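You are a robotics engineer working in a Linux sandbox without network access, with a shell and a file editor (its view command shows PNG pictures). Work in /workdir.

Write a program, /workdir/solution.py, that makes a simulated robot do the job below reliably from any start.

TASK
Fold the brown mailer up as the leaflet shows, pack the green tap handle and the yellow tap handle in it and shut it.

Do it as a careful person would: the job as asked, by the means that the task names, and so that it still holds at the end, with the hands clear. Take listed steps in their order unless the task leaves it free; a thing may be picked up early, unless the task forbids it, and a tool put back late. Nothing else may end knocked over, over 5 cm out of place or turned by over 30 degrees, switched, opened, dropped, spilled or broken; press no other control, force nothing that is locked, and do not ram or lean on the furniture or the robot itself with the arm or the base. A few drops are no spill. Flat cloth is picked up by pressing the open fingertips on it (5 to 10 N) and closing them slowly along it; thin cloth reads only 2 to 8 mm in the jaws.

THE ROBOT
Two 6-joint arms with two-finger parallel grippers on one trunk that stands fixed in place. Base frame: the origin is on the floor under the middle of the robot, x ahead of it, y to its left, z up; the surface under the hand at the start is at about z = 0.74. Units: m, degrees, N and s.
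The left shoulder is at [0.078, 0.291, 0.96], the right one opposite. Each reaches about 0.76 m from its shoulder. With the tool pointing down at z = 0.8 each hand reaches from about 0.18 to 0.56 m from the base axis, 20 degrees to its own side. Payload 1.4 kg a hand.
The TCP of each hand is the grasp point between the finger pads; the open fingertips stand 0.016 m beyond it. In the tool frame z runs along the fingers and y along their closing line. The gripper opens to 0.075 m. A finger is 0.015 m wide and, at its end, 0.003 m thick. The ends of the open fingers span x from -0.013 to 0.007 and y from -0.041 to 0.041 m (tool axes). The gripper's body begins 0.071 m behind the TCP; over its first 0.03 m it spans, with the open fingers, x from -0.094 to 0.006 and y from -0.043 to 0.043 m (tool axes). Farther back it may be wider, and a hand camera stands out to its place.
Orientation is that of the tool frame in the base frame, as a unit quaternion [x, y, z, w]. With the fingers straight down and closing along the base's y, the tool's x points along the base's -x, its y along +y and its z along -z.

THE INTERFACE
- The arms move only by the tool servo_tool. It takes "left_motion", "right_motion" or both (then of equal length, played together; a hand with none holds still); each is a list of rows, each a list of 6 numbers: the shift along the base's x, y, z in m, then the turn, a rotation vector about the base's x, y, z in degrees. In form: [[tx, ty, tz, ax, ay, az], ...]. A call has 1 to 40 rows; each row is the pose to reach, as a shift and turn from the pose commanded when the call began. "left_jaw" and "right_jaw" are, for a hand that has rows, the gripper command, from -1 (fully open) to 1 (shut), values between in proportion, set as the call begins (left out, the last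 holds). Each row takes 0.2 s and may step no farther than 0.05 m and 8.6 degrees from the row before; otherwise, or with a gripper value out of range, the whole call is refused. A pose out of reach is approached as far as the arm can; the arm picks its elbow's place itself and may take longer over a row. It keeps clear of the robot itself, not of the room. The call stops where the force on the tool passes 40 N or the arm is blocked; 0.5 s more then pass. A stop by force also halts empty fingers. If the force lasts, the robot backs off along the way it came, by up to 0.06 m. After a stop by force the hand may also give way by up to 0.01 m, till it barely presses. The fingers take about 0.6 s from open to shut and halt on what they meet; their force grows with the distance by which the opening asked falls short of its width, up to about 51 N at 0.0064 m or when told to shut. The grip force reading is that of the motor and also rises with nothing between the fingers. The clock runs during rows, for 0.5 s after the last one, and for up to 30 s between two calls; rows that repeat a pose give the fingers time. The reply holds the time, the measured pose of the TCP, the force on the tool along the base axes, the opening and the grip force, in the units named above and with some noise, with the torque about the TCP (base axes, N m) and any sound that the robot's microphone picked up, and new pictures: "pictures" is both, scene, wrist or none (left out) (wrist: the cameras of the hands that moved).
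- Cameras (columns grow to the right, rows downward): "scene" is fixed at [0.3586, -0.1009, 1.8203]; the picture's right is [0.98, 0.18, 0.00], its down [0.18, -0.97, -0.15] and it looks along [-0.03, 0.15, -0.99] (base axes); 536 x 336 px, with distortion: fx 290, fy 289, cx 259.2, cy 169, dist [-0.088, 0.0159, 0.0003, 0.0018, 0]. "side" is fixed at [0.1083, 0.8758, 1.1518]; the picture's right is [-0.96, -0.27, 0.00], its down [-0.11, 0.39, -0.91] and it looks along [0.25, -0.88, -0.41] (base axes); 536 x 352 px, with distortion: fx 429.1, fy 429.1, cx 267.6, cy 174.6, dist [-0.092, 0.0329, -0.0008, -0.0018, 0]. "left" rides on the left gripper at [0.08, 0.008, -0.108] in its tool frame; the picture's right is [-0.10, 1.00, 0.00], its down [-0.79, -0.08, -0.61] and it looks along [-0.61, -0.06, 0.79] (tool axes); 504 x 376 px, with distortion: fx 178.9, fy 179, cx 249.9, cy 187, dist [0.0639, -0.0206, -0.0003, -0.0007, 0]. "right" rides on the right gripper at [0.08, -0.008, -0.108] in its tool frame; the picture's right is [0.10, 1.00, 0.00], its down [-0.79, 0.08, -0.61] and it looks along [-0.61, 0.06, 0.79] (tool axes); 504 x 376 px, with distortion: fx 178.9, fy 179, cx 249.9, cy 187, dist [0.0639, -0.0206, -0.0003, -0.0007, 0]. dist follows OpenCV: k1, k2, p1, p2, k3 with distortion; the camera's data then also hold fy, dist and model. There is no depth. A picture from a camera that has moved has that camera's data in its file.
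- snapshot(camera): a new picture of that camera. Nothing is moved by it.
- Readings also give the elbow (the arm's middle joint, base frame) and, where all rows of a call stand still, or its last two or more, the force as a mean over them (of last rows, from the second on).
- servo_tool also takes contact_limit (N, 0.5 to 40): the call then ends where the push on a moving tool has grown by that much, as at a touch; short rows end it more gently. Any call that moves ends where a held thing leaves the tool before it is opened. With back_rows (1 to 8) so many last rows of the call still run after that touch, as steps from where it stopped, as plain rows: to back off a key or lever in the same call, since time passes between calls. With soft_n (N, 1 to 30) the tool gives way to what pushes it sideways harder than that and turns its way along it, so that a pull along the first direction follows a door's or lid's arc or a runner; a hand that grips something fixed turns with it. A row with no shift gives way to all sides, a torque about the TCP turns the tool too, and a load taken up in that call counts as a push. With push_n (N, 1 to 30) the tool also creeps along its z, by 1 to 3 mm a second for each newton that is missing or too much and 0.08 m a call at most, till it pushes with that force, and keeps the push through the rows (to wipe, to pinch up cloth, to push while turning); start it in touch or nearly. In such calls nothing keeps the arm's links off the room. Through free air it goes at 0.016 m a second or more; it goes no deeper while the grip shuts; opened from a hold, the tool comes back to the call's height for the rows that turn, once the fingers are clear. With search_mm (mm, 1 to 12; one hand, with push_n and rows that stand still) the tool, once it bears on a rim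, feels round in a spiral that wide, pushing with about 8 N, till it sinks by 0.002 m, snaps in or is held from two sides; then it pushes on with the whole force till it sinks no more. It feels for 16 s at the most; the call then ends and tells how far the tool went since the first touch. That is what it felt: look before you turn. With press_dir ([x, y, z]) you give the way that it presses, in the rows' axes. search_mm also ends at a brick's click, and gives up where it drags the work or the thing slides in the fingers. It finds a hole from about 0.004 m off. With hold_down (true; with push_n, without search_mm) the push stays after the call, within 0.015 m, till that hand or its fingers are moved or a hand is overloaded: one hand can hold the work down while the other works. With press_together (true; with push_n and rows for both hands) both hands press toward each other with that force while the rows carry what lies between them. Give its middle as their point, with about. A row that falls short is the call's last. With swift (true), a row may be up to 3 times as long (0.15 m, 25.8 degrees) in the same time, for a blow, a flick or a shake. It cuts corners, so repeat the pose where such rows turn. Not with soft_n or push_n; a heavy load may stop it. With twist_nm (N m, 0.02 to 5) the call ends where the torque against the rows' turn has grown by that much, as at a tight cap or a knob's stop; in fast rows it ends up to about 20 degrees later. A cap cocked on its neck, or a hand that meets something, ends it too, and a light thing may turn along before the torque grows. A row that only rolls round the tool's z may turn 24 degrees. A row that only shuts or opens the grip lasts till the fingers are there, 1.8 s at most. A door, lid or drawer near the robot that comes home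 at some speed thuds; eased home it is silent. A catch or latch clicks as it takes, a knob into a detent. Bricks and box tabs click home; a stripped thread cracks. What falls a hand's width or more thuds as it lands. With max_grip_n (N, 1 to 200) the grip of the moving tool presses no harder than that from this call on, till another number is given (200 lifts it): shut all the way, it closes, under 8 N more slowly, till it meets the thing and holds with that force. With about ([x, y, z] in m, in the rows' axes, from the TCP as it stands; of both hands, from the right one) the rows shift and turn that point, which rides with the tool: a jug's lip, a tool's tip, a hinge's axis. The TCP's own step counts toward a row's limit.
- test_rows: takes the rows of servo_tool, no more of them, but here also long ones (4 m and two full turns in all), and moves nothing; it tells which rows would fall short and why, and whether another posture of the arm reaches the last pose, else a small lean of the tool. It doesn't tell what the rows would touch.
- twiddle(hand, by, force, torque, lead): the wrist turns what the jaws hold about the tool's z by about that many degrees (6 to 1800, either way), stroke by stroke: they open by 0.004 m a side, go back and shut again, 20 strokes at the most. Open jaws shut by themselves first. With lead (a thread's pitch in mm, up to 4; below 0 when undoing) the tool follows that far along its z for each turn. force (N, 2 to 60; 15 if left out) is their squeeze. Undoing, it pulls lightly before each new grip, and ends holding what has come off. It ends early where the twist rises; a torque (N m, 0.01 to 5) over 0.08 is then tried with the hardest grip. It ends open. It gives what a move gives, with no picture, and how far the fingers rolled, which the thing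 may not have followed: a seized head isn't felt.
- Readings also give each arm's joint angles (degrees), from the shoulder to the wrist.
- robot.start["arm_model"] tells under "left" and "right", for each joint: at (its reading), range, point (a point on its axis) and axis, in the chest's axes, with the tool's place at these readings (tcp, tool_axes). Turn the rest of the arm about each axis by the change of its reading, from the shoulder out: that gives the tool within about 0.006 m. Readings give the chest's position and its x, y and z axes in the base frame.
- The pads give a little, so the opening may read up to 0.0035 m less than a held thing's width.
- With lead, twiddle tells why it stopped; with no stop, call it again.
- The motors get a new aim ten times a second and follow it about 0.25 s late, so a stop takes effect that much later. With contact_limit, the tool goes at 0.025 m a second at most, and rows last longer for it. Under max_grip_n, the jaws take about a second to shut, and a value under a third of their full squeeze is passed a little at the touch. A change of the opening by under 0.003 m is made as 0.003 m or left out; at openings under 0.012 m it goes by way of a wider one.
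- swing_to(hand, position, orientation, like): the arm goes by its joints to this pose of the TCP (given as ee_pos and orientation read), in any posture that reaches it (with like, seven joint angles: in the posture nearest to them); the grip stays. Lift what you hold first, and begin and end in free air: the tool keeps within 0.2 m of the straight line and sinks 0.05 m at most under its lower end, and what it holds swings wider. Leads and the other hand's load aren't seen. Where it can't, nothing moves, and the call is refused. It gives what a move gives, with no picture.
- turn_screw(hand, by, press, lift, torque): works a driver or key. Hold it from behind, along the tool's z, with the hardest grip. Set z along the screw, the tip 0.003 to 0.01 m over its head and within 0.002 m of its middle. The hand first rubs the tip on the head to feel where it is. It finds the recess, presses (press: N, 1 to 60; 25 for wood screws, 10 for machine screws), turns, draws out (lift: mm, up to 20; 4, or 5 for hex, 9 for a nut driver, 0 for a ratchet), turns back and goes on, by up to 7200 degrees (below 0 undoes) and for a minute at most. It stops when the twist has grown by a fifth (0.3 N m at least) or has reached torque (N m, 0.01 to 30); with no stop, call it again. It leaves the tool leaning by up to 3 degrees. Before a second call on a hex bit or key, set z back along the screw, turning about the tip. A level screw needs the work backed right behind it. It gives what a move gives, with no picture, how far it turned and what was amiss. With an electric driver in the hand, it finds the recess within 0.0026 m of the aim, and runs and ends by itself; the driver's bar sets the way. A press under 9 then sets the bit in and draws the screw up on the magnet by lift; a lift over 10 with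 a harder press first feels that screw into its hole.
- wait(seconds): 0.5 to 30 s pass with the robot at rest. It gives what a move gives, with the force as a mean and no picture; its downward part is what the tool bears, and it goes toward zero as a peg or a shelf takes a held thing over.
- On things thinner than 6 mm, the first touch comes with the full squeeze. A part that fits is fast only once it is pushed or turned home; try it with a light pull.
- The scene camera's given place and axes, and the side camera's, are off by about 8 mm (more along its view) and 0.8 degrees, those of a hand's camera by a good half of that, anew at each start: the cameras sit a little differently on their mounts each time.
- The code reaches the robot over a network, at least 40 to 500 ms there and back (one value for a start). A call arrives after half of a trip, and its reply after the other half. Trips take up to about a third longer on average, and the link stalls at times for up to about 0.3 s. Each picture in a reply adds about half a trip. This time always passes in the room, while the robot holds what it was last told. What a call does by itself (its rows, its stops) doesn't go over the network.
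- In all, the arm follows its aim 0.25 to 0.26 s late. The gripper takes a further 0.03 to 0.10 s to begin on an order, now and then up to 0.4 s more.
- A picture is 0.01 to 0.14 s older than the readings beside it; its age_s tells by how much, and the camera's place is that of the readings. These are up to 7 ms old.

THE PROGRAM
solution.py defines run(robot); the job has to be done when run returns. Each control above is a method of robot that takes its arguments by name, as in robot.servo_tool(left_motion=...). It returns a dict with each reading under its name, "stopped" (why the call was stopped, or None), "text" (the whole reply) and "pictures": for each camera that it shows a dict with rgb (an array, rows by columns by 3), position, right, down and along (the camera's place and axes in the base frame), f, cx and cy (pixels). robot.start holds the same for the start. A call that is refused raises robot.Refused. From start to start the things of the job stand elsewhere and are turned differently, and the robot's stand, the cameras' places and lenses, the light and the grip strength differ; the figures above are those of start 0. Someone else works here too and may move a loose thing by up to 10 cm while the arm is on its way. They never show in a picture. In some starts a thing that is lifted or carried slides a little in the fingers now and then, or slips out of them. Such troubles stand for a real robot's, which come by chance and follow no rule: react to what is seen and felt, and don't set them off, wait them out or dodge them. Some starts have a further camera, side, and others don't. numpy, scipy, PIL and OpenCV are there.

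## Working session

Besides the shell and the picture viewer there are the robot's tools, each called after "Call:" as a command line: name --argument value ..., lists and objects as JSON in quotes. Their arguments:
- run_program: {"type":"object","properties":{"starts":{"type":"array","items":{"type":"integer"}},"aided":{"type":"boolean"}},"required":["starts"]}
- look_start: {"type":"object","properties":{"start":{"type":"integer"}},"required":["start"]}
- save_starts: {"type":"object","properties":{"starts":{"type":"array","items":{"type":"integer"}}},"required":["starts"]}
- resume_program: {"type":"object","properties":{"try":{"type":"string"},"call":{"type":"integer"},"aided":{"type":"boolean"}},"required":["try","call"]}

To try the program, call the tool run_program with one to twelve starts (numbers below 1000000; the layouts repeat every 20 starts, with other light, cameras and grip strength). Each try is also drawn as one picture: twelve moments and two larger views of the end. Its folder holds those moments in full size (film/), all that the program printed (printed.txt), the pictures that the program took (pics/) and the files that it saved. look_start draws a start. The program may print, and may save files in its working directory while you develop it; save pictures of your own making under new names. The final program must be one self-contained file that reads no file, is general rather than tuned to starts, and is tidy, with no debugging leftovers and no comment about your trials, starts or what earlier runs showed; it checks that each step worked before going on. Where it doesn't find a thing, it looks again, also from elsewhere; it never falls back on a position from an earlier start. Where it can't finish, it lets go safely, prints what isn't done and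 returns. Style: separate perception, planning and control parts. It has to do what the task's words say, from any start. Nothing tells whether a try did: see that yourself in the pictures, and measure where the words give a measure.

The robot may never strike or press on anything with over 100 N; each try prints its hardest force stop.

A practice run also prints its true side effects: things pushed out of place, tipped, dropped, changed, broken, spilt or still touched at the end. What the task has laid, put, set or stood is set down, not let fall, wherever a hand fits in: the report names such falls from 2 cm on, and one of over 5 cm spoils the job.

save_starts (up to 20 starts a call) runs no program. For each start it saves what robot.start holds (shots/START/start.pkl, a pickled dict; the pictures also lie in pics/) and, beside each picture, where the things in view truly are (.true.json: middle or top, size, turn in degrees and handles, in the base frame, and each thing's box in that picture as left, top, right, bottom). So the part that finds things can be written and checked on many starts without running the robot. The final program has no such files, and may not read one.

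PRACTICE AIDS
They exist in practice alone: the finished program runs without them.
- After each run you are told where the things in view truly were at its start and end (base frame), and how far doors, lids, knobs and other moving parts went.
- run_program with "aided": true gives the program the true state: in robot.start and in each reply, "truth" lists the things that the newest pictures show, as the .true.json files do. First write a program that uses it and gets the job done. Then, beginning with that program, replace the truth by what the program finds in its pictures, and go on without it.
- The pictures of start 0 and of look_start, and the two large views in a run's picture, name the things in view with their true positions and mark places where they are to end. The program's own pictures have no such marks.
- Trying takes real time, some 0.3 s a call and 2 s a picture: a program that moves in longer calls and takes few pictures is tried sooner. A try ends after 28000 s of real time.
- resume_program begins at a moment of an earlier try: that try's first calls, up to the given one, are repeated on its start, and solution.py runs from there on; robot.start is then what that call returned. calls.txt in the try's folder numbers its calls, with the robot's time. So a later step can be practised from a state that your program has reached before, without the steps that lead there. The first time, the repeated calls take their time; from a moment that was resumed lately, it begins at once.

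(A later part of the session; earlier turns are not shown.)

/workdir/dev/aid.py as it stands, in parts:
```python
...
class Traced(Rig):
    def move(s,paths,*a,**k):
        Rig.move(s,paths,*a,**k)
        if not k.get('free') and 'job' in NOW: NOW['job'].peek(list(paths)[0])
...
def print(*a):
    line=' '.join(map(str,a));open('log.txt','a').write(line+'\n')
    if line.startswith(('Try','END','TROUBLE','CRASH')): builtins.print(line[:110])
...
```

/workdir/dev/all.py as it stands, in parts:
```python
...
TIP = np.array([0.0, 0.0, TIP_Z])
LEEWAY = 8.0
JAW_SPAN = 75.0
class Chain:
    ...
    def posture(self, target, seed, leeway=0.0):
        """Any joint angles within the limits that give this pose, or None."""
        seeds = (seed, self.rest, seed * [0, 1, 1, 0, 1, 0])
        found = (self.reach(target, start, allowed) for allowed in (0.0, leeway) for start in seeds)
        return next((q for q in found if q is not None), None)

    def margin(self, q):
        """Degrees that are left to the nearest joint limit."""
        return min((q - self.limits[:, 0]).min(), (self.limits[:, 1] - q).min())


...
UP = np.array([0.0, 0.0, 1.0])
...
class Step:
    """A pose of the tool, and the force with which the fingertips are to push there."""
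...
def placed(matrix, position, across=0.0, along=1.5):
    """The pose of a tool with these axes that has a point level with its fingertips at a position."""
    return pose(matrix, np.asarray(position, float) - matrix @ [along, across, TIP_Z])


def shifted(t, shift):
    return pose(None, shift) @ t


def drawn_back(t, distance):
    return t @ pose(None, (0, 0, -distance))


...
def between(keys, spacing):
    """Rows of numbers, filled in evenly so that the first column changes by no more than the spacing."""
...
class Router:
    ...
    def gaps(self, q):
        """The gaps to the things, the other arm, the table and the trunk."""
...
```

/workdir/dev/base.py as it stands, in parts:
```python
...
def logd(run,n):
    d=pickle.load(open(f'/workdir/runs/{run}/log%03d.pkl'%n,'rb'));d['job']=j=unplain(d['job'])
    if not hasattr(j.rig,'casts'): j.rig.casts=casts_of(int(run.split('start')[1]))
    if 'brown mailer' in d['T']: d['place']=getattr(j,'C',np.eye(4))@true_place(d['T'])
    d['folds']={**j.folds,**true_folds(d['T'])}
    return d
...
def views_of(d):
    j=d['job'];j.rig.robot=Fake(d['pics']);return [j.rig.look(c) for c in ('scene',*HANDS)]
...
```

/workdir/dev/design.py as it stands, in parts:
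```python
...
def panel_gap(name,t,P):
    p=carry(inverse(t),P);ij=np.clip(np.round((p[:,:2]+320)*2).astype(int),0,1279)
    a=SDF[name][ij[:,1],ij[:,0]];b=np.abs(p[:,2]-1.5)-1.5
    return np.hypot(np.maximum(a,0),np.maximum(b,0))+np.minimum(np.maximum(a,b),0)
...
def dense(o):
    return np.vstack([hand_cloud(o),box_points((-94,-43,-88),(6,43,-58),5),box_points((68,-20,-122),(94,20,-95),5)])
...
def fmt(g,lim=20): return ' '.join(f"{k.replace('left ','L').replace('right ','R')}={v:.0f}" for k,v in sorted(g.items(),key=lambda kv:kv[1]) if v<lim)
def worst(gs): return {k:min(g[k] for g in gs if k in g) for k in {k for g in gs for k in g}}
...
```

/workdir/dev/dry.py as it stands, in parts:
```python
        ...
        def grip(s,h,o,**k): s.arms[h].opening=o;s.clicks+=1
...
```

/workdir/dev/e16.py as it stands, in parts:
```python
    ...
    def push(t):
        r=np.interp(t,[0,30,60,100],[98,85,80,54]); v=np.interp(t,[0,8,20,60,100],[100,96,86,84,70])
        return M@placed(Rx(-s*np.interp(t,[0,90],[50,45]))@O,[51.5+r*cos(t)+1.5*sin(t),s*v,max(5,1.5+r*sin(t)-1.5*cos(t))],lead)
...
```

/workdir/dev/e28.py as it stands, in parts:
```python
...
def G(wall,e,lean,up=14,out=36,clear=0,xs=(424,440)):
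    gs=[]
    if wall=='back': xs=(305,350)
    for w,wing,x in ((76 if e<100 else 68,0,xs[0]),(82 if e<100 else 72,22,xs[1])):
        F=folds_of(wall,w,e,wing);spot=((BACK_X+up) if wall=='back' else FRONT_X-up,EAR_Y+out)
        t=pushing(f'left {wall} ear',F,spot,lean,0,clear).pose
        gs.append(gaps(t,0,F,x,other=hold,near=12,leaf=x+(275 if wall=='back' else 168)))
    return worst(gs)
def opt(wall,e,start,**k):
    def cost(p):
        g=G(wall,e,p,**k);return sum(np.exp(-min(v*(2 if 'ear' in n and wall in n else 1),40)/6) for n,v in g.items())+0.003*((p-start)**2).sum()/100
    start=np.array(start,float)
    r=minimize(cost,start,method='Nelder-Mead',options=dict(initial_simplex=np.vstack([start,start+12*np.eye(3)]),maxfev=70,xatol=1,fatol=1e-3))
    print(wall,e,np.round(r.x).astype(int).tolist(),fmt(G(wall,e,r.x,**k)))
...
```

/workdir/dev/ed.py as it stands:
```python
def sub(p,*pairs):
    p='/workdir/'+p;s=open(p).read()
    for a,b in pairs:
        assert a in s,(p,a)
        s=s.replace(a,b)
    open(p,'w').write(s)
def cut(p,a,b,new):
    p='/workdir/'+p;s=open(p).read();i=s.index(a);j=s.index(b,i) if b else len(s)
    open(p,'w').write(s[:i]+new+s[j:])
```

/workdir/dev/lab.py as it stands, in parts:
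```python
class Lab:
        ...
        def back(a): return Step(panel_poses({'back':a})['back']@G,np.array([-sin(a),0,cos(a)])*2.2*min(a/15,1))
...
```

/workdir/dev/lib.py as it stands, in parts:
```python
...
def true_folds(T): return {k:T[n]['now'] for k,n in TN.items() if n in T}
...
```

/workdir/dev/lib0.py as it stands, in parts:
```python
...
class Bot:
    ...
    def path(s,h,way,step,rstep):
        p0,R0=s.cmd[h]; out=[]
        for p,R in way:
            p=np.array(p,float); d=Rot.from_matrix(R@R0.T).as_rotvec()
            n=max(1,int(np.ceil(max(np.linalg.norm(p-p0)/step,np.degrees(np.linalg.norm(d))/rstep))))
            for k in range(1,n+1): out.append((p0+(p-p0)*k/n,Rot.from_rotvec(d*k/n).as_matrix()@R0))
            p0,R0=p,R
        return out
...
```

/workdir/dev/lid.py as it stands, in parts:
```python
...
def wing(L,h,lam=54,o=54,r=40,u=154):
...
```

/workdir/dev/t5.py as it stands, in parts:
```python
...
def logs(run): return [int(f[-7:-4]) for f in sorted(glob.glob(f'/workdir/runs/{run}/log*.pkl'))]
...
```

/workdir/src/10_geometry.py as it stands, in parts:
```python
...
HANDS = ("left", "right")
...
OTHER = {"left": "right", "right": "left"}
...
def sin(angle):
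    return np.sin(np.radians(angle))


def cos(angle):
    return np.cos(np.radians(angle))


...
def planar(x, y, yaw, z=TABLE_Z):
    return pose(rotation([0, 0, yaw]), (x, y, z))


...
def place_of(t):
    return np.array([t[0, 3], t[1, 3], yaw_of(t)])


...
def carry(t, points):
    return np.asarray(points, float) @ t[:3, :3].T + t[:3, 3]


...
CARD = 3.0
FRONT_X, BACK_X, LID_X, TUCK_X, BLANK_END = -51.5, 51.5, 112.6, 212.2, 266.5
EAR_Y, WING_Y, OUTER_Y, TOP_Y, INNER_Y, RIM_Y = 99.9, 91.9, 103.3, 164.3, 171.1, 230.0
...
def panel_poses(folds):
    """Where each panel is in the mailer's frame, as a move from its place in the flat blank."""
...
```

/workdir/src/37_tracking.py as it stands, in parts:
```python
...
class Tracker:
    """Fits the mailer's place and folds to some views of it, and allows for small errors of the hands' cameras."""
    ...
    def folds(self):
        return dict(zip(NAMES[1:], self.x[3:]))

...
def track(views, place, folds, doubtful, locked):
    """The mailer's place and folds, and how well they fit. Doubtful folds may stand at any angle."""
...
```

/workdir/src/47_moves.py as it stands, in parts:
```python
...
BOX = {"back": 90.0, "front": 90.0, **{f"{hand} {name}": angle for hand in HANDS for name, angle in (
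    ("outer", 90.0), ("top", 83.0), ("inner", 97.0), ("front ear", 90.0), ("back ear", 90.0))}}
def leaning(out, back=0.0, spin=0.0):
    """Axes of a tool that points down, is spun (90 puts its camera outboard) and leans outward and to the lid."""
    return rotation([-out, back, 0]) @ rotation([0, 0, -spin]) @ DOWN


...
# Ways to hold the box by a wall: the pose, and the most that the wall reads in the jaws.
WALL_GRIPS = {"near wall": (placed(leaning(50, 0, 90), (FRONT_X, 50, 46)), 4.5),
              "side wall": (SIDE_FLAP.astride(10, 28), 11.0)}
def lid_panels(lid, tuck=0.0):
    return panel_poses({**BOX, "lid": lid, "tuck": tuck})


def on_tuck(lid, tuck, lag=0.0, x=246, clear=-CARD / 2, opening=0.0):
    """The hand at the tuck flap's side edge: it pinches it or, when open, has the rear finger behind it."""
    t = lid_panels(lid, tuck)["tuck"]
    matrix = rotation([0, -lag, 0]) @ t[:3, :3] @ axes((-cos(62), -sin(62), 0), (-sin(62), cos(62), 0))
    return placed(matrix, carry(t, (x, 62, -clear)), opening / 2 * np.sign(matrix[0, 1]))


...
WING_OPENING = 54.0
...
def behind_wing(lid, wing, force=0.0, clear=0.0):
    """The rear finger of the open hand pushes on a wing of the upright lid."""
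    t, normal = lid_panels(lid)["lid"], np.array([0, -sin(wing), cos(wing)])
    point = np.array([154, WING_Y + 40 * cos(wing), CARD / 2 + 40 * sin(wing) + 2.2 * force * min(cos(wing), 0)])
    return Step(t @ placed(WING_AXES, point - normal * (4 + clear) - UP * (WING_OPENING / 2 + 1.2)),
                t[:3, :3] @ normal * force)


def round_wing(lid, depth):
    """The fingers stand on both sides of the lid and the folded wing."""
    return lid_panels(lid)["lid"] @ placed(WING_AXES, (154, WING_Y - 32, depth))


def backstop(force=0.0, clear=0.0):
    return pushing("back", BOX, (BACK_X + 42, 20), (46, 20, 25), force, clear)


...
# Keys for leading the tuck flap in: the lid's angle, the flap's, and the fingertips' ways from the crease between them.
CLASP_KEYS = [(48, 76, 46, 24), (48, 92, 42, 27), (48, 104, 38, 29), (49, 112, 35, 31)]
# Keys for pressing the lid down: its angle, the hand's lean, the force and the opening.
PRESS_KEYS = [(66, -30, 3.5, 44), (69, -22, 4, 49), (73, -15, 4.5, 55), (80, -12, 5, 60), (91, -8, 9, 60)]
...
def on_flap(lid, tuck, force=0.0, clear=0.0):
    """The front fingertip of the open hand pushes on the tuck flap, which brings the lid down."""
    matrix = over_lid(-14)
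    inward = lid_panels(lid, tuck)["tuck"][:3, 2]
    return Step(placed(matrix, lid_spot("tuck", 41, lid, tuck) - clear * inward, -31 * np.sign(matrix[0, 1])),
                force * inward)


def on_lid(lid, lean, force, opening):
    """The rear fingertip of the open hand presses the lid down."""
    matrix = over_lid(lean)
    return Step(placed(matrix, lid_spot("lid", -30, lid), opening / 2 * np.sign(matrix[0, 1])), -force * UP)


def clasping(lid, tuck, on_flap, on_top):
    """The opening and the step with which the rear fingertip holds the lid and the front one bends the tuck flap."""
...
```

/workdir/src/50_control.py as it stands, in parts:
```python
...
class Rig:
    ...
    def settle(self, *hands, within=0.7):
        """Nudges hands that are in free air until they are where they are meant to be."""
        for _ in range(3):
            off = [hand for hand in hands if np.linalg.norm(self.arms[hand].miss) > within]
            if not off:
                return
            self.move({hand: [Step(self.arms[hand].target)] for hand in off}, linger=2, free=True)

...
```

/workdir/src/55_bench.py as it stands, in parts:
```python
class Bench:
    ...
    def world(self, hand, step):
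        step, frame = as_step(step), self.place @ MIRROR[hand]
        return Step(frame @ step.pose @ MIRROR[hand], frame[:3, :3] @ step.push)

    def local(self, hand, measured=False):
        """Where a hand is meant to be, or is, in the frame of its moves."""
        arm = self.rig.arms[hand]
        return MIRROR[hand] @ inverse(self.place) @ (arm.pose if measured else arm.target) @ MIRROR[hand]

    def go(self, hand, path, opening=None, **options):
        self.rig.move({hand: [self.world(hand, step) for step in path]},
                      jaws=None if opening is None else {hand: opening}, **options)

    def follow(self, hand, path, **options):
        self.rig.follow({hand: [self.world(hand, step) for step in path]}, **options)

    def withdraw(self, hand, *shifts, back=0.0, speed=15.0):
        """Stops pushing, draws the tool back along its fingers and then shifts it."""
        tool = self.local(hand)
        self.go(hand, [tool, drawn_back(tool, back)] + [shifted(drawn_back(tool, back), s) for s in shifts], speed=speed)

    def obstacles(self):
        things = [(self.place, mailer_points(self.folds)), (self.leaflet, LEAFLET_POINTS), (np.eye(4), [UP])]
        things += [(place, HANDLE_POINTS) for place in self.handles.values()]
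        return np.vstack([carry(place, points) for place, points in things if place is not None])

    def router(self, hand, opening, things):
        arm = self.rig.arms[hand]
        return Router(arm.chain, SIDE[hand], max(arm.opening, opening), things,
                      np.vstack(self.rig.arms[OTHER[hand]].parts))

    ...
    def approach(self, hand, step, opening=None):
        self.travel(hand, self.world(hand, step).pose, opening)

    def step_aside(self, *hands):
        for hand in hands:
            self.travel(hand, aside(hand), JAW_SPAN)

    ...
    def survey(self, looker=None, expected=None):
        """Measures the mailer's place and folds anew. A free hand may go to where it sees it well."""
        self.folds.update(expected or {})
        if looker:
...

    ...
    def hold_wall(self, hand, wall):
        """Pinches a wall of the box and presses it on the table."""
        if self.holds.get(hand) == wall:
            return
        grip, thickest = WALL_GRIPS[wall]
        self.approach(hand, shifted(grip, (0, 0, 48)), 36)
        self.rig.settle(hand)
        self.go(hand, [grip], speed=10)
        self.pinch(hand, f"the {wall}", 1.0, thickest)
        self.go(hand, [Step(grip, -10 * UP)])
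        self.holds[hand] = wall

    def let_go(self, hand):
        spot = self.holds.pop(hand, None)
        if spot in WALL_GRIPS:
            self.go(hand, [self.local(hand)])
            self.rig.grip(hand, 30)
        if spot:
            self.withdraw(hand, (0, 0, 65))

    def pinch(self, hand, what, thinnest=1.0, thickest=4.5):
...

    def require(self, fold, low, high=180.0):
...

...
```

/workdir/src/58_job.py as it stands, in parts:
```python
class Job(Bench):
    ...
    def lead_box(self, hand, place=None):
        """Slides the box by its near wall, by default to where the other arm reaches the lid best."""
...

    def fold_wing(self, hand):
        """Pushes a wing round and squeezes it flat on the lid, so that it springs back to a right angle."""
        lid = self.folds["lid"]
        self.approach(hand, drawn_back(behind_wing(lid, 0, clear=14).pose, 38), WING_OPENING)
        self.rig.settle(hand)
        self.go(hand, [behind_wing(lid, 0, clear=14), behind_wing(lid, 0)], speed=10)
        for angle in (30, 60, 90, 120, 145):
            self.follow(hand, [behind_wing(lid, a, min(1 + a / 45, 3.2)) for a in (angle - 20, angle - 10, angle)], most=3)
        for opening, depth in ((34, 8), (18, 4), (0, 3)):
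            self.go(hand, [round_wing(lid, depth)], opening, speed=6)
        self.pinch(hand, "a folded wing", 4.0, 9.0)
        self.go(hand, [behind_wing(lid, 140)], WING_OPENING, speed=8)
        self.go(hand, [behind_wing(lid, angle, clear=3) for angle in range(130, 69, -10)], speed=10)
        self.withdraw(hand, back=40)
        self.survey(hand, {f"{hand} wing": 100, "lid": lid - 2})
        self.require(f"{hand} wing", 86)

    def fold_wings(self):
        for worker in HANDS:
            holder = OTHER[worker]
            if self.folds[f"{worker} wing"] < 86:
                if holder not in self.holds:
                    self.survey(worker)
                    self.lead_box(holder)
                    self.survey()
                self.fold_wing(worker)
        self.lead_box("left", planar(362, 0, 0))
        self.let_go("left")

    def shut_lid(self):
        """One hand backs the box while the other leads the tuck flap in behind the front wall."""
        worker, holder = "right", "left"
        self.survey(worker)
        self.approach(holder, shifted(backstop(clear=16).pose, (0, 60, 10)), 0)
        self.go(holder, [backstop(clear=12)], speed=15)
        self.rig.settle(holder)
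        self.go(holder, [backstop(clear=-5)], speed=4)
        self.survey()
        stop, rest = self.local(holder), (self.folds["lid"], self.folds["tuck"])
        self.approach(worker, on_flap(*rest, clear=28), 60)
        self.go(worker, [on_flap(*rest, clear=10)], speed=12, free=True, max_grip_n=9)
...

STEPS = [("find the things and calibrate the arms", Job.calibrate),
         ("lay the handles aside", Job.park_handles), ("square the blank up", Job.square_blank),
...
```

```bash
cd /workdir; cat dev/t5.py; sed -n 1,40p runs/080_start101/log.txt | cut -c1-150 | grep -v "^  c"; grep -h -A1 "^Try" runs/080_start{101,108}/log.txt | grep -A1 "no free" | cut -c1-220
```

```text
from base import *
import time,os
def one(run,n):
    d=logd(run,n)
    if d['kind']!='survey' or 'place' not in d: return
    j=d['job'];V=views_of(d);t=time.time()
    locked=getattr(j,'locked',None)
    if locked is None:
        locked={k for k in BOX if j.folds['right outer']>85 and j.folds['right inner']>85 or (j.folds['left outer']>85 and j.folds['left inner']>85 and not k.startswith('right'))};j.folds.update({k:BOX[k] for k in locked})
    place,folds,score=track(V,j.place,j.folds,d['changed'],locked);t=time.time()-t
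    F=true_folds(d['T']);e=place_of(place)-place_of(d['place']);e[2]=wrap(e[2])
    return dict(run=run,n=n,by=d['by'],e=e,F=F,est=folds,changed=d['changed'],t=t,prior=j.folds,place=place,score=score)
def show(r,lim=4):
    print(r['run'][4:],r['n'],r['by'],r['e'].round(1).tolist(),f"{r['t']:.1f}s sc{r['score']:.0f}",' '.join(f"{AB[k]}{'*'*(k in r['changed'])}={r['est'][k]:.0f}/{r['F'][k]:.0f}" if k in r['F'] else f"{AB[k]}*={r['est'][k]:.0f}/?" for k in r['est'] if (k in r['changed'] and len(r['changed'])<8) or (k in r['F'] and abs(r['est'][k]-r['F'][k])>lim)))
def logs(run): return [int(f[-7:-4]) for f in sorted(glob.glob(f'/workdir/runs/{run}/log*.pkl'))]
if __name__=='__main__':
    run=sys.argv[1]
    for n in (map(int,sys.argv[2].split(',')) if sys.argv[2:] else logs(run)):
        r=one(run,n)
        if r: show(r)
== 0 find the things and calibrate the arms call 0 t 0
cal: place off [ 6.13 -7.4  -1.77] leaflet [613.51  16.65  -2.21]
== 1 lay the handles aside call 50 t 89
2 green [390.0, 324.0, -89.0] off [-5.5, -0.7, 0.0]
3 green [389.0, 326.0, -89.0] off [-6.2, 1.5, 0.0]
  pinch the green handle 35.7
  regauge green 14.3 true [12.  -4.3] o 35.7
  regauge green 14.6 true [8.2 1. ] o 35.7
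  regauge green 14.7 true [9.1 0.8] o 35.7
  regauge green 15.6 true [8.8 1.9] o 35.7
4 green [399.0, 414.0, -1.0] off [-5.7, 0.8, -0.5]
5 yellow [333.0, -299.0, 178.0] off [-7.7, -3.1, -1.7]
6 yellow [339.0, -296.0, 179.0] off [-2.5, 0.6, -0.5]
  pinch the yellow handle 35.5
  regauge yellow 8.3 true [11.4  1. ] o 35.5
  regauge yellow 8.8 true [11.4  0.8] o 35.5
  regauge yellow 9.2 true [10.7  0.3] o 35.5
  regauge yellow 8.9 true [10.4 -0.4] o 35.5
7 yellow [399.0, -414.0, -180.0] off [-1.8, 0.0, -0.2]
== 2 square the blank up call 102 t 162
8 slide c120 [307.8, -38.6, 1.0] d[-21, -39, 4] e[-0.4, -0.6, 0.8] fit165  | 
9 slide c138 [326.1, -8.1, 0.5] d[-3, -8, 3] e[-1.0, -0.6, 0.3] fit179  | 
10 slide c154 [329.3, -4.5, -0.9] d[1, -5, 2] e[-0.9, 0.1, 0.9] fit180  | 
== 3 crease the front and back walls call 155 t 273
11 crease_walls c164 [329.5, -4.5, -0.8] d[0, 0, 0] e[-0.8, 0.2, 0.9] fit160  | Rbe~-4/0
12 crease_walls c177 [329.7, -4.6, -0.8] d[0, 0, 0] e[-0.5, 0.1, 0.9] fit168 Rw=4 | Rbe~-5/0 Ro~-4/-0
Try 1 to crease the front and back walls: the crease of the right wing stands at 3 degrees.
  at ['crease_walls:2041', 'require:1817']
  state Rw=4
14 take_stock c188 [330.1, -4.9, -1.0] d[0, 0, 0] e[-1.1, -0.2, 0.8] fit185  | 
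15 crease_walls c197 [330.2, -5.1, -0.9] d[0, 0, 0] e[-1.0, -0.4, 0.8] fit163  | Rbe~-4/0
16 crease_walls c210 [330.6, -5.2, -1.0] d[0, 0, 0] e[-0.6, -0.5, 0.8] fit167 Rw=21 | Rbe~-5/0 Ro~-4/-0
  pinch a wing 2.1
17 crease_walls c225 [331.7, -4.6, -1.1] d[1, 1, 0] e[-0.5, 0.1, 0.6] fit161 Rw=39 | 
18 crease_walls c239 [332.1, -5.8, -1.4] d[0, -1, 0] e[-1.1, -0.0, 0.4] fit190  | 
19 crease_walls c248 [333.2, -4.8, -1.3] d[1, 1, 0] e[0.0, 0.9, 0.5] fit125 F=30 | 
20 crease_walls c256 [333.7, -6.6, -1.8] d[1, -2, 0] e[-0.4, 0.2, 0.0] fit176 B=25 Rw=22 | 
== 4 raise the back wall call 257 t 475
21 raise_back_wall c279 [334.3, -9.6, -2.0] d[1, -3, 0] e[-1.8, -0.7, 0.8] fit329 lid=-35 Lbe=-10 Rbe=-10 | 
== 5 raise the front wall call 280 t 534
Try 3 to fold the wings: an arm has no free way to where it has to go.
  at ['fold_wings:2253', 'lead_box:2205', 'hold_wall:1795', 'approach:1723', 'travel:1719', 'plan:1084']
--
Try 2 to fold the wings: an arm has no free way to where it has to go.
  at ['fold_wings:2253', 'lead_box:2205', 'hold_wall:1795', 'approach:1723', 'travel:1719', 'plan:1084']
--
Try 3 to fold the wings: an arm has no free way to where it has to go.
  at ['fold_wings:2253', 'lead_box:2205', 'hold_wall:1795', 'approach:1723', 'travel:1719', 'plan:1084']
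```

```bash
cd /workdir; for s in 101 108; do awk '/^== 11/,/^END/' runs/080_start$s/log.txt | grep -v "^  c" | cut -c1-170; done; cat > /tmp/a.py <<'E'
import sys;sys.path.insert(0,'/workdir/dev')
from base import *
for run in('080_start101','080_start108'):
    n=sorted(glob.glob(f'/workdir/runs/{run}/log*.pkl'))[-1];d=logd(run,int(n[-7:-4]));j=d['job']
    print(place_of(j.place),{k:round(v) for k,v in j.folds.items()},j.handles.keys())
    h='right';arm=j.rig.arms[h];r=j.router(h,36,j.obstacles());t=j.world(h,shifted(WALL_GRIPS['near wall'][0],(0,0,48))).pose
    q=arm.chain.posture(t,arm.goal,LEEWAY);print(q,arm.goal)
    if q is not None: print(r.gaps(q),r.gaps(arm.goal),arm.chain.margin(q))
E
python3 /tmp/a.py
```

```text
== 11 fold the wings call 827 t 1472
  pinch a folded wing 0.0
Try 1 to fold the wings: the left fingers did not get hold of a folded wing.
  at ['fold_wings:2255', 'fold_wing:2240', 'pinch:2425', 'pinch:1813']
  state F=90 lid=5 tuck=39 Lbe=90 Lt=84 Li=96 Lw=12 Rbe=90 Rfe=90 Ro=90 Rt=82 Ri=97
62 take_stock c886 [368.6, 5.8, 2.5] d[-6, 1, 4] e[-1.0, -0.3, 0.3] fit366 tuck=42 | 
63 fold_wings c889 [368.5, 5.9, 2.5] d[0, 0, 0] e[-1.0, -0.2, 0.3] fit364  | 
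  pinch the near wall 2.5
64 fold_wings c903 [375.0, 3.1, -1.6] d[-1, -1, -1] e[-1.5, 0.2, 0.2] fit229 lid=-0 | Rw~13/17
  pinch a folded wing 6.0
65 fold_wing c955 [374.7, 2.6, -1.8] d[0, 0, 0] e[-1.8, -0.3, 0.0] fit236  | Rw~12/17
66 fold_wings c962 [375.8, 2.7, -1.0] d[1, 0, 1] e[-0.7, -0.2, 0.8] fit375  | 
  pinch the near wall 2.5
67 fold_wings c976 [372.3, -2.9, 1.1] d[-4, 1, 0] e[-1.0, 0.1, 0.9] fit238  | 
  pinch a folded wing 0.0
Try 2 to fold the wings: the right fingers did not get hold of a folded wing.
  at ['fold_wings:2255', 'fold_wing:2240', 'pinch:2425', 'pinch:1813']
  state F=91 lid=6 Lbe=90 Lfe=90 Lo=90 Lt=84 Li=96 Lw=96 Rbe=90 Rt=82 Ri=97 Rw=34
69 take_stock c1035 [368.4, -0.5, -1.7] d[-4, 2, -3] e[0.1, 0.3, 0.1] fit334 tuck=45 | 
70 fold_wings c1038 [368.4, -0.6, -1.7] d[0, 0, 0] e[0.1, 0.2, 0.1] fit334  | 
Try 3 to fold the wings: an arm has no free way to where it has to go.
  at ['fold_wings:2253', 'lead_box:2205', 'hold_wall:1795', 'approach:1723', 'travel:1719', 'plan:1084']
  state tuck=45 Lbe=90 Lfe=90 Lo=90 Lt=84 Li=96 Lw=96 Rbe=90 Ro=90 Rt=82 Ri=97 Rw=35
TROUBLE 11 fold the wings
== 11 fold the wings call 1032 t 1789
  pinch a folded wing 5.9
78 fold_wing c1084 [375.0, 1.6, -1.4] d[0, -1, 0] e[-0.9, -1.2, -0.8] fit232  | 
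79 fold_wings c1091 [376.8, 1.7, -1.1] d[2, 0, 0] e[0.9, -1.1, -0.4] fit351  | 
  pinch the near wall 2.4
80 fold_wings c1105 [374.4, -1.1, 1.8] d[-2, 3, 1] e[-0.5, 0.1, -0.6] fit230  | 
  pinch a folded wing 0.0
Try 1 to fold the wings: the right fingers did not get hold of a folded wing.
  at ['fold_wings:2255', 'fold_wing:2240', 'pinch:2425', 'pinch:1813']
  state F=90 lid=5 Lbe=90 Lfe=90 Lo=90 Lt=81 Li=98 Lw=96 Rbe=90 Rt=82 Ri=97 Rw=26
82 take_stock c1164 [373.0, -2.5, -0.4] d[-1, -1, -2] e[1.1, -1.3, -0.7] fit370 tuck=40 | 
83 fold_wings c1167 [373.0, -2.5, -0.4] d[0, 0, 0] e[1.0, -1.3, -0.8] fit371  | 
Try 2 to fold the wings: an arm has no free way to where it has to go.
  at ['fold_wings:2253', 'lead_box:2205', 'hold_wall:1795', 'approach:1723', 'travel:1719', 'plan:1084']
  state tuck=40 Lbe=90 Lo=90 Lt=81 Li=98 Lw=96 Rbe=90 Rfe=90 Ro=90 Rt=82 Ri=97 Rw=26
85 take_stock c1183 [372.8, -2.6, -0.4] d[0, 0, 0] e[0.8, -1.3, -0.7] fit373  | 
86 fold_wings c1186 [372.8, -2.6, -0.4] d[0, 0, 0] e[0.8, -1.3, -0.7] fit372  | 
Try 3 to fold the wings: an arm has no free way to where it has to go.
  at ['fold_wings:2253', 'lead_box:2205', 'hold_wall:1795', 'approach:1723', 'travel:1719', 'plan:1084']
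  state tuck=40 Lbe=90 Lo=90 Lt=81 Li=98 Lw=96 Rbe=90 Rfe=90 Ro=90 Rt=82 Ri=97 Rw=26
TROUBLE 11 fold the wings
[368.42  -0.6   -1.66] {'front': 90, 'back': 90, 'lid': 6, 'tuck': 42, 'left front ear': 90, 'left back ear': 90, 'left wing': 96, 'left outer': 90, 'left top': 83, 'left inner': 97, 'right front ear': 90, 'right back ear': 90, 'right wing': 32, 'right outer': 90, 'right top': 83, 'right inner': 97} dict_keys(['green', 'yellow'])
[ 31.1   10.27 135.65   2.88  49.16 -47.17] [ 9.34 27.05 85.83 63.89 65.54  8.11]
[ 2.6    inf 89.79 88.16] [   inf    inf 159.15 171.64] 39.34920065127639
[372.75  -2.57  -0.4 ] {'front': 90, 'back': 90, 'lid': 6, 'tuck': 37, 'left front ear': 90, 'left back ear': 90, 'left wing': 97, 'left outer': 90, 'left top': 83, 'left inner': 97, 'right front ear': 90, 'right back ear': 90, 'right wing': 25, 'right outer': 90, 'right top': 83, 'right inner': 97} dict_keys(['green', 'yellow'])
[ 27.79  11.28 133.88   4.21  46.28 -50.36] [ 7.35 26.95 85.8  62.6  63.96  7.92]
[ 1.2    inf 89.79 95.27] [   inf    inf 159.37 172.19] 41.12284087873809
```

```bash
cd /workdir/dev; cat > e31.py <<'E'
from design import *
def F(lid,w=96,tuck=42): return {**BOX,'lid':lid,'tuck':tuck,'left wing':w,'right wing':20}
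other=(behind_wing(0,90).pose,54)
for lean,y,z in((50,50,46),(60,50,46),(65,60,46),(70,60,48),(40,40,46),(30,30,46),(20,30,46),(10,30,46),(0,30,46),(10,40,46)):
  for sh in((0,0,0),(0,0,25),(0,0,48),(-15,0,48)):
    t=shifted(placed(leaning(lean,0,90),(FRONT_X,y,z)),sh)
    g=worst([gaps(t,36,F(l),372,other=other,near=60 if sh[2]==0 else 0,leaf=600,skip=('front',) if sh[2]==0 else ()) for l in(0,6)])
    print(lean,y,sh,fmt(g,18),end=' | ')
  print()
E
python3 e31.py
```

```text
50 50 (0, 0, 0) Lwing=1 tuck=14 Ltop=17 | 50 50 (0, 0, 25) Lwing=2 tuck=8 front=17 | 50 50 (0, 0, 48) Lwing=8 tuck=8 | 50 50 (-15, 0, 48)  | 
60 50 (0, 0, 0) Lwing=0 Ltop=9 Louter=10 Lfront ear=12 Linner=12 | 60 50 (0, 0, 25) Lwing=5 tuck=9 front=17 | 60 50 (0, 0, 48) Lwing=8 tuck=10 | 60 50 (-15, 0, 48)  | 
65 60 (0, 0, 0) Lwing=5 table=9 Louter=14 Ltop=15 | 65 60 (0, 0, 25) Lwing=9 tuck=14 Ltop=16 Linner=16 front=17 | 65 60 (0, 0, 48) Lwing=12 tuck=15 | 65 60 (-15, 0, 48)  | 
70 60 (0, 0, 0) table=-1 Lwing=9 Louter=15 Ltop=16 | 70 60 (0, 0, 25) Lwing=10 Ltop=15 Linner=16 front=18 | 70 60 (0, 0, 48) Lwing=14 | 70 60 (-15, 0, 48)  | 
40 40 (0, 0, 0) Lwing=1 tuck=13 | 40 40 (0, 0, 25) Lwing=1 tuck=8 front=18 | 40 40 (0, 0, 48) Lwing=8 tuck=8 | 40 40 (-15, 0, 48)  | 
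30 30 (0, 0, 0) Lwing=2 tuck=15 | 30 30 (0, 0, 25) tuck=8 Lwing=13 | 30 30 (0, 0, 48) tuck=8 | 30 30 (-15, 0, 48)  | 
20 30 (0, 0, 0)  | 20 30 (0, 0, 25) tuck=8 | 20 30 (0, 0, 48) tuck=8 | 20 30 (-15, 0, 48)  | 
10 30 (0, 0, 0)  | 10 30 (0, 0, 25) tuck=11 | 10 30 (0, 0, 48) tuck=8 | 10 30 (-15, 0, 48)  | 
0 30 (0, 0, 0)  | 0 30 (0, 0, 25)  | 0 30 (0, 0, 48) tuck=8 | 0 30 (-15, 0, 48)  | 
10 40 (0, 0, 0)  | 10 40 (0, 0, 25) tuck=11 | 10 40 (0, 0, 48) tuck=8 | 10 40 (-15, 0, 48)  | 
```

```bash
cd /workdir/dev; cat > e31.py <<'E'
from design import *
def F(lid,w=96,tuck=42): return {**BOX,'lid':lid,'tuck':tuck,'left wing':w,'right wing':20}
for lean,y,z in((50,50,46),(25,30,46),(20,30,46),(15,40,46)):
    t=placed(leaning(lean,0,90),(FRONT_X,y,z))
    print(lean,y)
    for lid,tuck in((-38,112),(-10,70),(12,50),(18,45),(20,40),(22,35)):
        g=gaps(t,0,F(lid,20,tuck),376,other=(on_tuck(lid,tuck),0),near=60,leaf=600,skip=('front',));print('   tuck op',lid,tuck,fmt(g,25))
    for lid,w in((14,30),(14,60),(4,90),(-6,140)):
        g=gaps(t,0,F(lid,96,42),376,other=(behind_wing(lid,w).pose,54),near=60,leaf=600,skip=('front',));print('   wing op',lid,w,fmt(g,25))
E
python3 e31.py
```

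```text
50 50
   tuck op -38 112 Ltop=17 Linner=18 Louter=19 Lfront ear=20
   tuck op -10 70 Ltop=17 Linner=18 Louter=19 Lfront ear=20
   tuck op 12 50 tuck=-1 Ltop=17 Linner=18 Louter=19 Lfront ear=20
   tuck op 18 45 tuck=-1 Ltop=17 Linner=18 Louter=19 Lfront ear=20 Lwing=25
   tuck op 20 40 tuck=-1 Ltop=17 Linner=18 Louter=19 Lfront ear=20 Lwing=22 lid=25
   tuck op 22 35 tuck=-1 Ltop=17 Linner=18 Louter=19 Lwing=19 Lfront ear=20 lid=21
   wing op 14 30 Lwing=-1 tuck=-1 Ltop=17 Linner=18 Louter=19 Lfront ear=20
   wing op 14 60 Lwing=-1 tuck=-1 Ltop=17 Linner=18 Louter=19 Lfront ear=20
   wing op 4 90 Lwing=3 Ltop=17 tuck=18 Linner=18 Louter=19 Lfront ear=20
   wing op -6 140 Lwing=13 Ltop=17 Linner=18 Louter=19 Lfront ear=20
25 30
   tuck op -38 112 
   tuck op -10 70 
   tuck op 12 50 tuck=-1
   tuck op 18 45 tuck=-1
   tuck op 20 40 tuck=-1 lid=25
   tuck op 22 35 tuck=-1 lid=21
   wing op 14 30 tuck=1 Lwing=11
   wing op 14 60 tuck=1 Lwing=11
   wing op 4 90 Lwing=9 tuck=22
   wing op -6 140 Lwing=17
20 30
   tuck op -38 112 
   tuck op -10 70 
   tuck op 12 50 tuck=2
   tuck op 18 45 tuck=-1
   tuck op 20 40 tuck=-1 lid=25
   tuck op 22 35 tuck=-1 lid=21
   wing op 14 30 tuck=4 Lwing=20
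   wing op 14 60 tuck=4 Lwing=20
   wing op 4 90 Lwing=18 tuck=25
   wing op -6 140 Lwing=22
15 40
   tuck op -38 112 
   tuck op -10 70 
   tuck op 12 50 tuck=5
   tuck op 18 45 tuck=-1
   tuck op 20 40 tuck=-1 lid=25
   tuck op 22 35 tuck=-1 lid=21
   wing op 14 30 tuck=3 Lwing=19
   wing op 14 60 tuck=3 Lwing=19
   wing op 4 90 Lwing=17
   wing op -6 140 Lwing=22
```

```bash
cd /workdir/dev; cat > t12.py <<'E'
import os;os.environ['OMP_NUM_THREADS']=os.environ['OPENBLAS_NUM_THREADS']='1'
from t5 import *
from multiprocessing import Pool
cv2.setNumThreads(1)
def f(a):
    d=logd(*a)
    if d['kind']!='survey' or 'place' not in d: return
    j=d['job'];V=views_of(d);F=true_folds(d['T'])
    if j.locked: return
    out=[]
    for mode in(0,1):
        folds=dict(j.folds);locked=set()
        if mode:
            for k in folds:
                if abs(folds[k])<9 and abs(F.get(k,0))<1.5 and k not in d['changed']:
                    folds[k]=0.;locked.add(k)
        import base
        T0=base.Tracker.__init__
        def init(s,v,p,fo,l): T0(s,v,p,fo,locked)
        base.Tracker.__init__=init
        p,fo,sc=track(V,j.place,folds,d['changed'],set());base.Tracker.__init__=T0
        out.append([*(place_of(p)-place_of(d['place'])),np.mean([abs(fo[k]-F[k]) for k in F if abs(F[k])>9] or [0])])
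    return a[0],out
if __name__=='__main__':
    runs=['080_start%d'%k for k in(101,103,104,106,107,108)]
    R=[r for r in Pool(2).map(f,[(run,n) for run in runs for n in logs(run)[::2]],chunksize=4) if r]
    for run in runs:
        E=np.array([o for r,o in R if r==run]);print(run,len(E),[(np.median(E[:,m],axis=0).round(1).tolist(),E[:,m].std(axis=0).round(1).tolist()) for m in(0,1)])
E
time python3 t12.py
```

```text
080_start101 14 [([-1.1, -0.2, 0.5, 0.8], [0.7, 0.5, 0.2, 0.6]), ([-1.3, -0.2, 0.5, 0.7], [0.6, 0.5, 0.2, 0.5])]
080_start103 17 [([-1.6, -0.2, -0.3, 1.2], [0.9, 0.7, 0.3, 0.7]), ([-1.5, -0.2, -0.3, 1.1], [0.8, 0.7, 0.3, 0.7])]
080_start104 18 [([-0.9, -0.2, 0.2, 1.0], [0.7, 0.5, 0.3, 0.7]), ([-0.8, -0.1, 0.2, 0.9], [0.6, 0.4, 0.3, 0.7])]
080_start106 16 [([-2.2, 0.1, 0.4, 0.7], [0.9, 0.7, 0.3, 0.5]), ([-2.1, 0.0, 0.4, 0.7], [0.9, 0.4, 0.3, 0.6])]
080_start107 19 [([-0.9, 0.9, 0.4, 0.7], [0.6, 0.7, 0.3, 0.7]), ([-0.9, 1.0, 0.4, 0.8], [0.7, 0.7, 0.3, 0.7])]
080_start108 24 [([-0.4, -1.0, -0.6, 0.7], [0.6, 0.7, 0.4, 2.0]), ([-0.3, -0.8, -0.6, 0.6], [0.6, 0.6, 0.4, 2.0])]
real	1m32.209s
user	2m46.632s
sys	0m9.865s
```

```bash
cd /workdir; cat dev/ed.py; cat > /tmp/e.py <<'E'
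import sys;sys.path.insert(0,'/workdir/dev')
from ed import *
M='/workdir/src/47_moves.py';J='/workdir/src/58_job.py';B='/workdir/src/55_bench.py'
sub(M,('placed(leaning(50, 0, 90), (FRONT_X, 50, 46))','placed(leaning(16, 0, 90), (FRONT_X, 36, 46))'),
('''    """The rear finger of the open hand pushes on a wing of the upright lid."""''','''    """The front finger of the open hand pushes on a wing of the upright lid."""'''),
('''    point = np.array([154, WING_Y + 40 * cos(wing), CARD / 2 + 40 * sin(wing) + 2.2 * force * min(cos(wing), 0)])
''','''    point = np.array([154, WING_Y + 39 * cos(wing), CARD / 2 + 39 * sin(wing)])
'''),
('''def round_wing(lid, depth):
    """The fingers stand on both sides of the lid and the folded wing."""
    return lid_panels(lid)["lid"] @''','''def wing_pushes(lid):
    """Stretches of steps that take a wing round. The lid gives way to the push, first forward and then back."""
    return [[behind_wing(np.interp(angle, [0, 25, 60, 90, 145], [lid, 12, 12, 3, -7]), angle, min(1 + angle / 45, 3.2))
             for angle in (end - 20, end - 10, end)] for end in (30, 60, 90, 120, 145)]


def round_wing(depth):
    """The fingers stand on both sides of the lid and the folded wing."""
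    return lid_panels(0)["lid"] @'''),
('''CLASP_KEYS = [(48, 76, 46, 24), (48, 92, 42, 27), (48, 104, 38, 29), (49, 112, 35, 31)]
''','''CLASP_KEYS = [(46, 76, 46, 24), (46, 92, 42, 27), (46, 104, 38, 29), (46, 112, 35, 31), (47, 119, 33, 31),
              (47, 126, 32, 31), (47, 132, 31, 31)]
'''),
('''def on_lid(lid, lean''','''def under_tuck(lid, tuck, clear=0.0):
    """Shut fingers reach under the tuck flap from the side."""
    return placed(leaning(66), carry(lid_panels(lid, tuck)["tuck"], (240, 66, CARD + 12 + clear)))


def on_lid(lid, lean'''))
sub(B,('''        self.approach(hand, shifted(grip, (0, 0, 48)), 36)
        self.rig.settle(hand)
''','''        self.approach(hand, shifted(grip, (-15, 0, 50)), 36)
        self.go(hand, [shifted(grip, 26 * UP)], free=True)
        self.rig.settle(hand)
'''),
('''            self.rig.grip(hand, 30)
        if spot:
''','''            self.rig.grip(hand, 30)
            self.withdraw(hand, (0, 0, 26), (-18, 0, 60))
        elif spot:
'''))
cut(J,'    def fold_wing(self, hand):','STEPS = [','''    def fold_wing(self, hand):
        """Pushes a wing round and squeezes it flat on the lid, so that it springs back to a right angle."""
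        lid = self.folds["lid"]
        self.approach(hand, drawn_back(behind_wing(lid, 0, clear=14).pose, 38), WING_OPENING)
        self.rig.settle(hand)
        self.go(hand, [behind_wing(lid, 0, clear=14), behind_wing(lid, 0)], speed=10)
        for stretch in wing_pushes(lid):
            self.follow(hand, stretch, most=3)
        for opening, depth in ((34, 8), (18, 4), (0, 3)):
            self.go(hand, [round_wing(depth)], opening, speed=6)
        self.pinch(hand, "a folded wing", 4.0, 9.0)
        self.go(hand, [behind_wing(0, 140)], WING_OPENING, speed=8)
        self.go(hand, [behind_wing(0, angle, clear=3) for angle in range(130, 69, -10)], speed=10)
        self.withdraw(hand, back=40)
        self.survey(hand, {f"{hand} wing": 97, "lid": -1})
        self.require(f"{hand} wing", 86)

    def fold_wings(self):
        for worker in HANDS:
            holder = OTHER[worker]
            if self.folds[f"{worker} wing"] < 86:
                if holder not in self.holds:
                    self.survey(worker)
                    self.lead_box(holder)
                    self.survey()
                self.fold_wing(worker)

    def back_box(self, hand):
        """Sets the fingertips against the back wall."""
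        self.approach(hand, shifted(backstop(clear=16).pose, (0, 60, 10)), 0)
        self.go(hand, [backstop(clear=12)], speed=15)
        self.rig.settle(hand)
        self.go(hand, [backstop(clear=-5)], speed=4)
        self.holds[hand] = "back wall"
        self.survey()

    def open_lid(self, hand):
        """Bends a lid that stays half shut back up."""
        lid, tuck = self.folds["lid"], self.folds["tuck"]
        self.approach(hand, shifted(under_tuck(lid, tuck, 10), (0, 50, 22)), 0)
        self.rig.settle(hand)
        self.go(hand, [under_tuck(lid, tuck, 10)], speed=12)
        self.go(hand, [under_tuck(angle, tuck - 4) for angle, in between([[lid], [-32]], 6)], speed=8)
        self.go(hand, [under_tuck(angle, tuck, 10) for angle in (-24, -16, -8, 0)], speed=8)
        self.withdraw(hand, back=55)
        self.survey(hand, {"lid": 0, "tuck": tuck - 3, "left wing": 96, "right wing": 96})
        self.require("lid", -20, 10)

    def lead_tuck_in(self, worker, holder):
        """Brings the lid half down, bends the tuck flap until it will pass behind the front wall, and leads it in."""
        stop, rest = self.local(holder), (self.folds["lid"], self.folds["tuck"])
        self.approach(worker, on_flap(*rest, clear=28), 60)
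        self.go(worker, [on_flap(*rest, clear=10)], speed=12, free=True, max_grip_n=9)
        self.rig.settle(worker)
        self.follow(worker, [on_flap(*key) for key in between([(*rest, 0.3), (43, rest[1] + 17, 1.2)], 6)],
                    speed=6, most=2, rows=3)
        self.survey(None, {"lid": 43, "tuck": 63})
        self.require("lid", 32, 58)
        for key in CLASP_KEYS:
            opening, step = clasping(*key)
            paths = {worker: [self.world(worker, step)],
                     holder: [self.world(holder, Step(stop, (-max(step.push[0] - 1, 0), 0, 0)))]}
            self.rig.move(paths, speed=5, jaws={worker: opening})
            self.rig.follow({hand: path * 2 for hand, path in paths.items()}, most=3, rows=1)
            if key[1] > 110:
                self.survey(None, {"lid": 50, "tuck": 110})
                if self.folds["tuck"] > 110:
                    break
        self.require("tuck", 105)
        self.follow(worker, [clasping(angle, *key[1:])[1] for angle in (49, 51, 53, 55, 57, 59, 61, 63, 64, 64)], most=4)
        self.survey(None, {"lid": 64})
        self.require("lid", 60)
        self.go(holder, [stop])

    def shut_lid(self):
        """One hand backs the box while the other leads the tuck flap in and presses the lid down."""
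        worker, holder = "right", "left"
        if 10 < self.folds["lid"] < 60:
            self.back_box(holder)
            self.open_lid(worker)
        if self.folds["lid"] < 60:
            self.fold_wings()
            self.lead_box(holder, planar(362, 0, 0))
            self.let_go(holder)
            self.survey(worker)
            self.back_box(holder)
            self.lead_tuck_in(worker, holder)
        else:
            self.approach(worker, shifted(on_lid(self.folds["lid"], -12, 0, 60).pose, 30 * UP), 60)
        for key in PRESS_KEYS:
            if key[0] > min(self.folds["lid"] - 4, 90):
                self.go(worker, [on_lid(*key)], key[3], speed=4)
        self.withdraw(worker, (0, 0, 80), speed=8)
        self.rig.grip(worker, JAW_SPAN, max_grip_n=200)
        self.let_go(holder)
        self.survey(worker, {"lid": 90, "tuck": 88})
        self.require("lid", 84)
        self.step_aside(*HANDS)


''')
sub(B,('''            self.withdraw(hand, (0, 0, 26), (-18, 0, 60))
        elif spot:
''','''            self.withdraw(hand, (0, 0, 26), (-18, 0, 60))
        elif spot == "back wall":
            self.withdraw(hand, (15, 10, 0), (15, 70, 20))
        elif spot:
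'''))
E
python3 /tmp/e.py; cd dev; cat > e32.py <<'E'
from design import *
def F(lid,tuck=50): return {**BOX,'lid':lid,'tuck':tuck,'left wing':96,'right wing':96}
other=(backstop().pose,0)
for lid in(52,40,25,10,-10,-32):
  for nm,t in(('in',shifted(under_tuck(lid,50,10),(0,50,22))),('c',under_tuck(lid,50,10)),('u',under_tuck(lid,46))):
    print(lid,nm,carry(t,TIP).round(),fmt(gaps(t,0,F(lid),362,other=other,near=0,leaf=593),18),end=' | ')
  print()
E
python3 e32.py; cat > e33.py <<'E'
from e28 import *
for e,s in((125,(43,12,82)),(145,(38,15,82)),(165,(33,15,80))):
    print(e,fmt(G('front',e,s)));opt('front',e,s)
E
python3 e33.py
```

```text
def sub(p,*pairs):
    p='/workdir/'+p;s=open(p).read()
    for a,b in pairs:
        assert a in s,(p,a)
        s=s.replace(a,b)
    open(p,'w').write(s)
def cut(p,a,b,new):
    p='/workdir/'+p;s=open(p).read();i=s.index(a);j=s.index(b,i) if b else len(s)
    open(p,'w').write(s[:i]+new+s[j:])
125 Lfront ear=5 Lback ear=19
front 125 [50, 0, 59] Lfront ear=9
145 Lfront ear=7 Lback ear=13
front 145 [43, 7, 73] Lfront ear=8
165 Lfront ear=7 Lback ear=11 front=13
front 165 [26, 12, 83] Lfront ear=6 front=13 Lback ear=17Traceback (most recent call last):
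  File "/tmp/e.py", line 4, in <module>
    sub(M,('placed(leaning(50, 0, 90), (FRONT_X, 50, 46))','placed(leaning(16, 0, 90), (FRONT_X, 36, 46))'),
    ~~~^^^^^^^^^^^^^^^^^^^^^^^^^^^^^^^^^^^^^^^^^^^^^^^^^^^^^^^^^^^^^^^^^^^^^^^^^^^^^^^^^^^^^^^^^^^^^^^^^^^^^
    ('''    """The rear finger of the open hand pushes on a wing of the upright lid."""''','''    """The front finger of the open hand pushes on a wing of the upright lid."""'''),
    ^^^^^^^^^^^^^^^^^^^^^^^^^^^^^^^^^^^^^^^^^^^^^^^^^^^^^^^^^^^^^^^^^^^^^^^^^^^^^^^^^^^^^^^^^^^^^^^^^^^^^^^^^^^^^^^^^^^^^^^^^^^^^^^^^^^^^^^^^^^^^^^^^^^^^^^^^^^^^^^^^^^^^^^^^^^^^^^
    ...<22 lines>...
    
    
    def on_lid(lid, lean'''))
    ^^^^^^^^^^^^^^^^^^^^^^^^^
  File "/workdir/dev/ed.py", line 2, in sub
    p='/workdir/'+p;s=open(p).read()
                      ~~~~^^^
FileNotFoundError: [Errno 2] No such file or directory: '/workdir//workdir/src/47_moves.py'
Traceback (most recent call last):
  File "/workdir/dev/e32.py", line 5, in <module>
    for nm,t in(('in',shifted(under_tuck(lid,50,10),(0,50,22))),('c',under_tuck(lid,50,10)),('u',under_tuck(lid,46))):
                              ^^^^^^^^^^
NameError: name 'under_tuck' is not defined
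```

```bash
cd /workdir; sed -i "s#M='/workdir/src/47_moves.py';J='/workdir/src/58_job.py';B='/workdir/src/55_bench.py'#M='src/47_moves.py';J='src/58_job.py';B='src/55_bench.py'#" /tmp/e.py; cat >> /tmp/e.py <<'E'
sub(M,('(125, 43, 12, 82, 1.5), (170, 33, 24, 80, 1.7)]','(125, 45, 6, 80, 1.5), (170, 28, 12, 82, 1.7)]'))
E
python3 /tmp/e.py; cd dev; python3 e32.py; sed -i 's/first>4/first>5/; s/first>8/first>9/' dry.py; python3 dry.py 0,3
```

```text
52 in [-48. 116. 117.]  | 52 c [-48.  66.  95.] Lwing=-1 lid=-1 tuck=3 | 52 u [-51.  66. 107.] tuck=-1 Lwing=-1 lid=-1 | 
40 in [-39. 116. 137.]  | 40 c [-39.  66. 115.] Lwing=-1 lid=-1 tuck=3 | 40 u [-40.  66. 127.] tuck=-1 lid=-1 Lwing=1 | 
25 in [-22. 116. 159.]  | 25 c [-22.  66. 137.] tuck=-1 Lwing=-0 lid=3 | 25 u [-20.  66. 149.] tuck=-1 lid=1 Lwing=8 | 
10 in [ -0. 116. 176.]  | 10 c [ -0.  66. 154.] tuck=-1 lid=4 Lwing=7 | 10 u [  5.  66. 165.] tuck=-1 lid=8 Lwing=15 | 
-10 in [ 34. 116. 189.]  | -10 c [ 34.  66. 167.] tuck=-1 lid=11 Lwing=17 | -10 u [ 43.  66. 175.] tuck=-1 lid=17 | 
-32 in [ 75. 116. 188.]  | -32 c [ 75.  66. 166.] tuck=-1 | -32 u [ 86.  66. 171.] tuck=-1 | 
0 3 crease_walls:212 {'joint': 7}
0 3 crease_walls/hold:218 {'trunk': 2}
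0 6 raise_front_wall:254 {'trunk': 3}
3 6 raise_front_wall:254 {'trunk': 4}
```

```bash
cd /workdir/dev; cat > e32.py <<'E'
from design import *
def F(lid,tuck=50): return {**BOX,'lid':lid,'tuck':tuck,'left wing':96,'right wing':96}
other=(backstop().pose,0)
def mk(lid,lean,x=250,y=72,d=9): return placed(leaning(*lean),carry(lid_panels(lid,48)["tuck"],(x,y,CARD+d)))
for lid in(52,30,5,-30):
  R=[]
  for out in(50,65,80):
    for back in(-40,-20,0,20):
      for spin in(-120,-90,-45,0,45,90,135,180):
        g=gaps(mk(lid,(out,back,spin)),0,F(lid),362,other=other,near=0,leaf=593)
        t=g.pop('tuck',30)
        c=dense(0);P=carry(mk(lid,(out,back,spin)),c[c[:,2]<-8]);g['tuck']=panel_gap('tuck',panel_poses(F(lid))['tuck'],P).min()+6
        R.append((min(g.values()),out,back,spin,fmt(g,14)))
  print(lid,[r[1:] for r in sorted(R)[::-1][:6]])
E
python3 e32.py
```

```text
52 [(80, 0, 90, ''), (50, -20, 90, 'tuck=14'), (65, -20, 45, 'tuck=14'), (65, -20, -45, 'tuck=13'), (50, -20, -45, 'tuck=13'), (50, -20, 45, 'tuck=13')]
30 [(80, -20, 45, ''), (65, -20, 0, ''), (65, -20, 45, ''), (50, -20, -45, ''), (65, -20, 90, ''), (50, -40, 45, '')]
5 [(65, -40, 0, ''), (65, -40, -45, ''), (50, -40, 90, ''), (65, -40, 45, ''), (50, -40, 45, ''), (50, -40, 0, '')]
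-30 [(65, -40, 90, ''), (50, -40, 90, ''), (50, -40, 135, ''), (50, -40, 45, ''), (65, -40, 135, ''), (65, -40, 45, '')]
```

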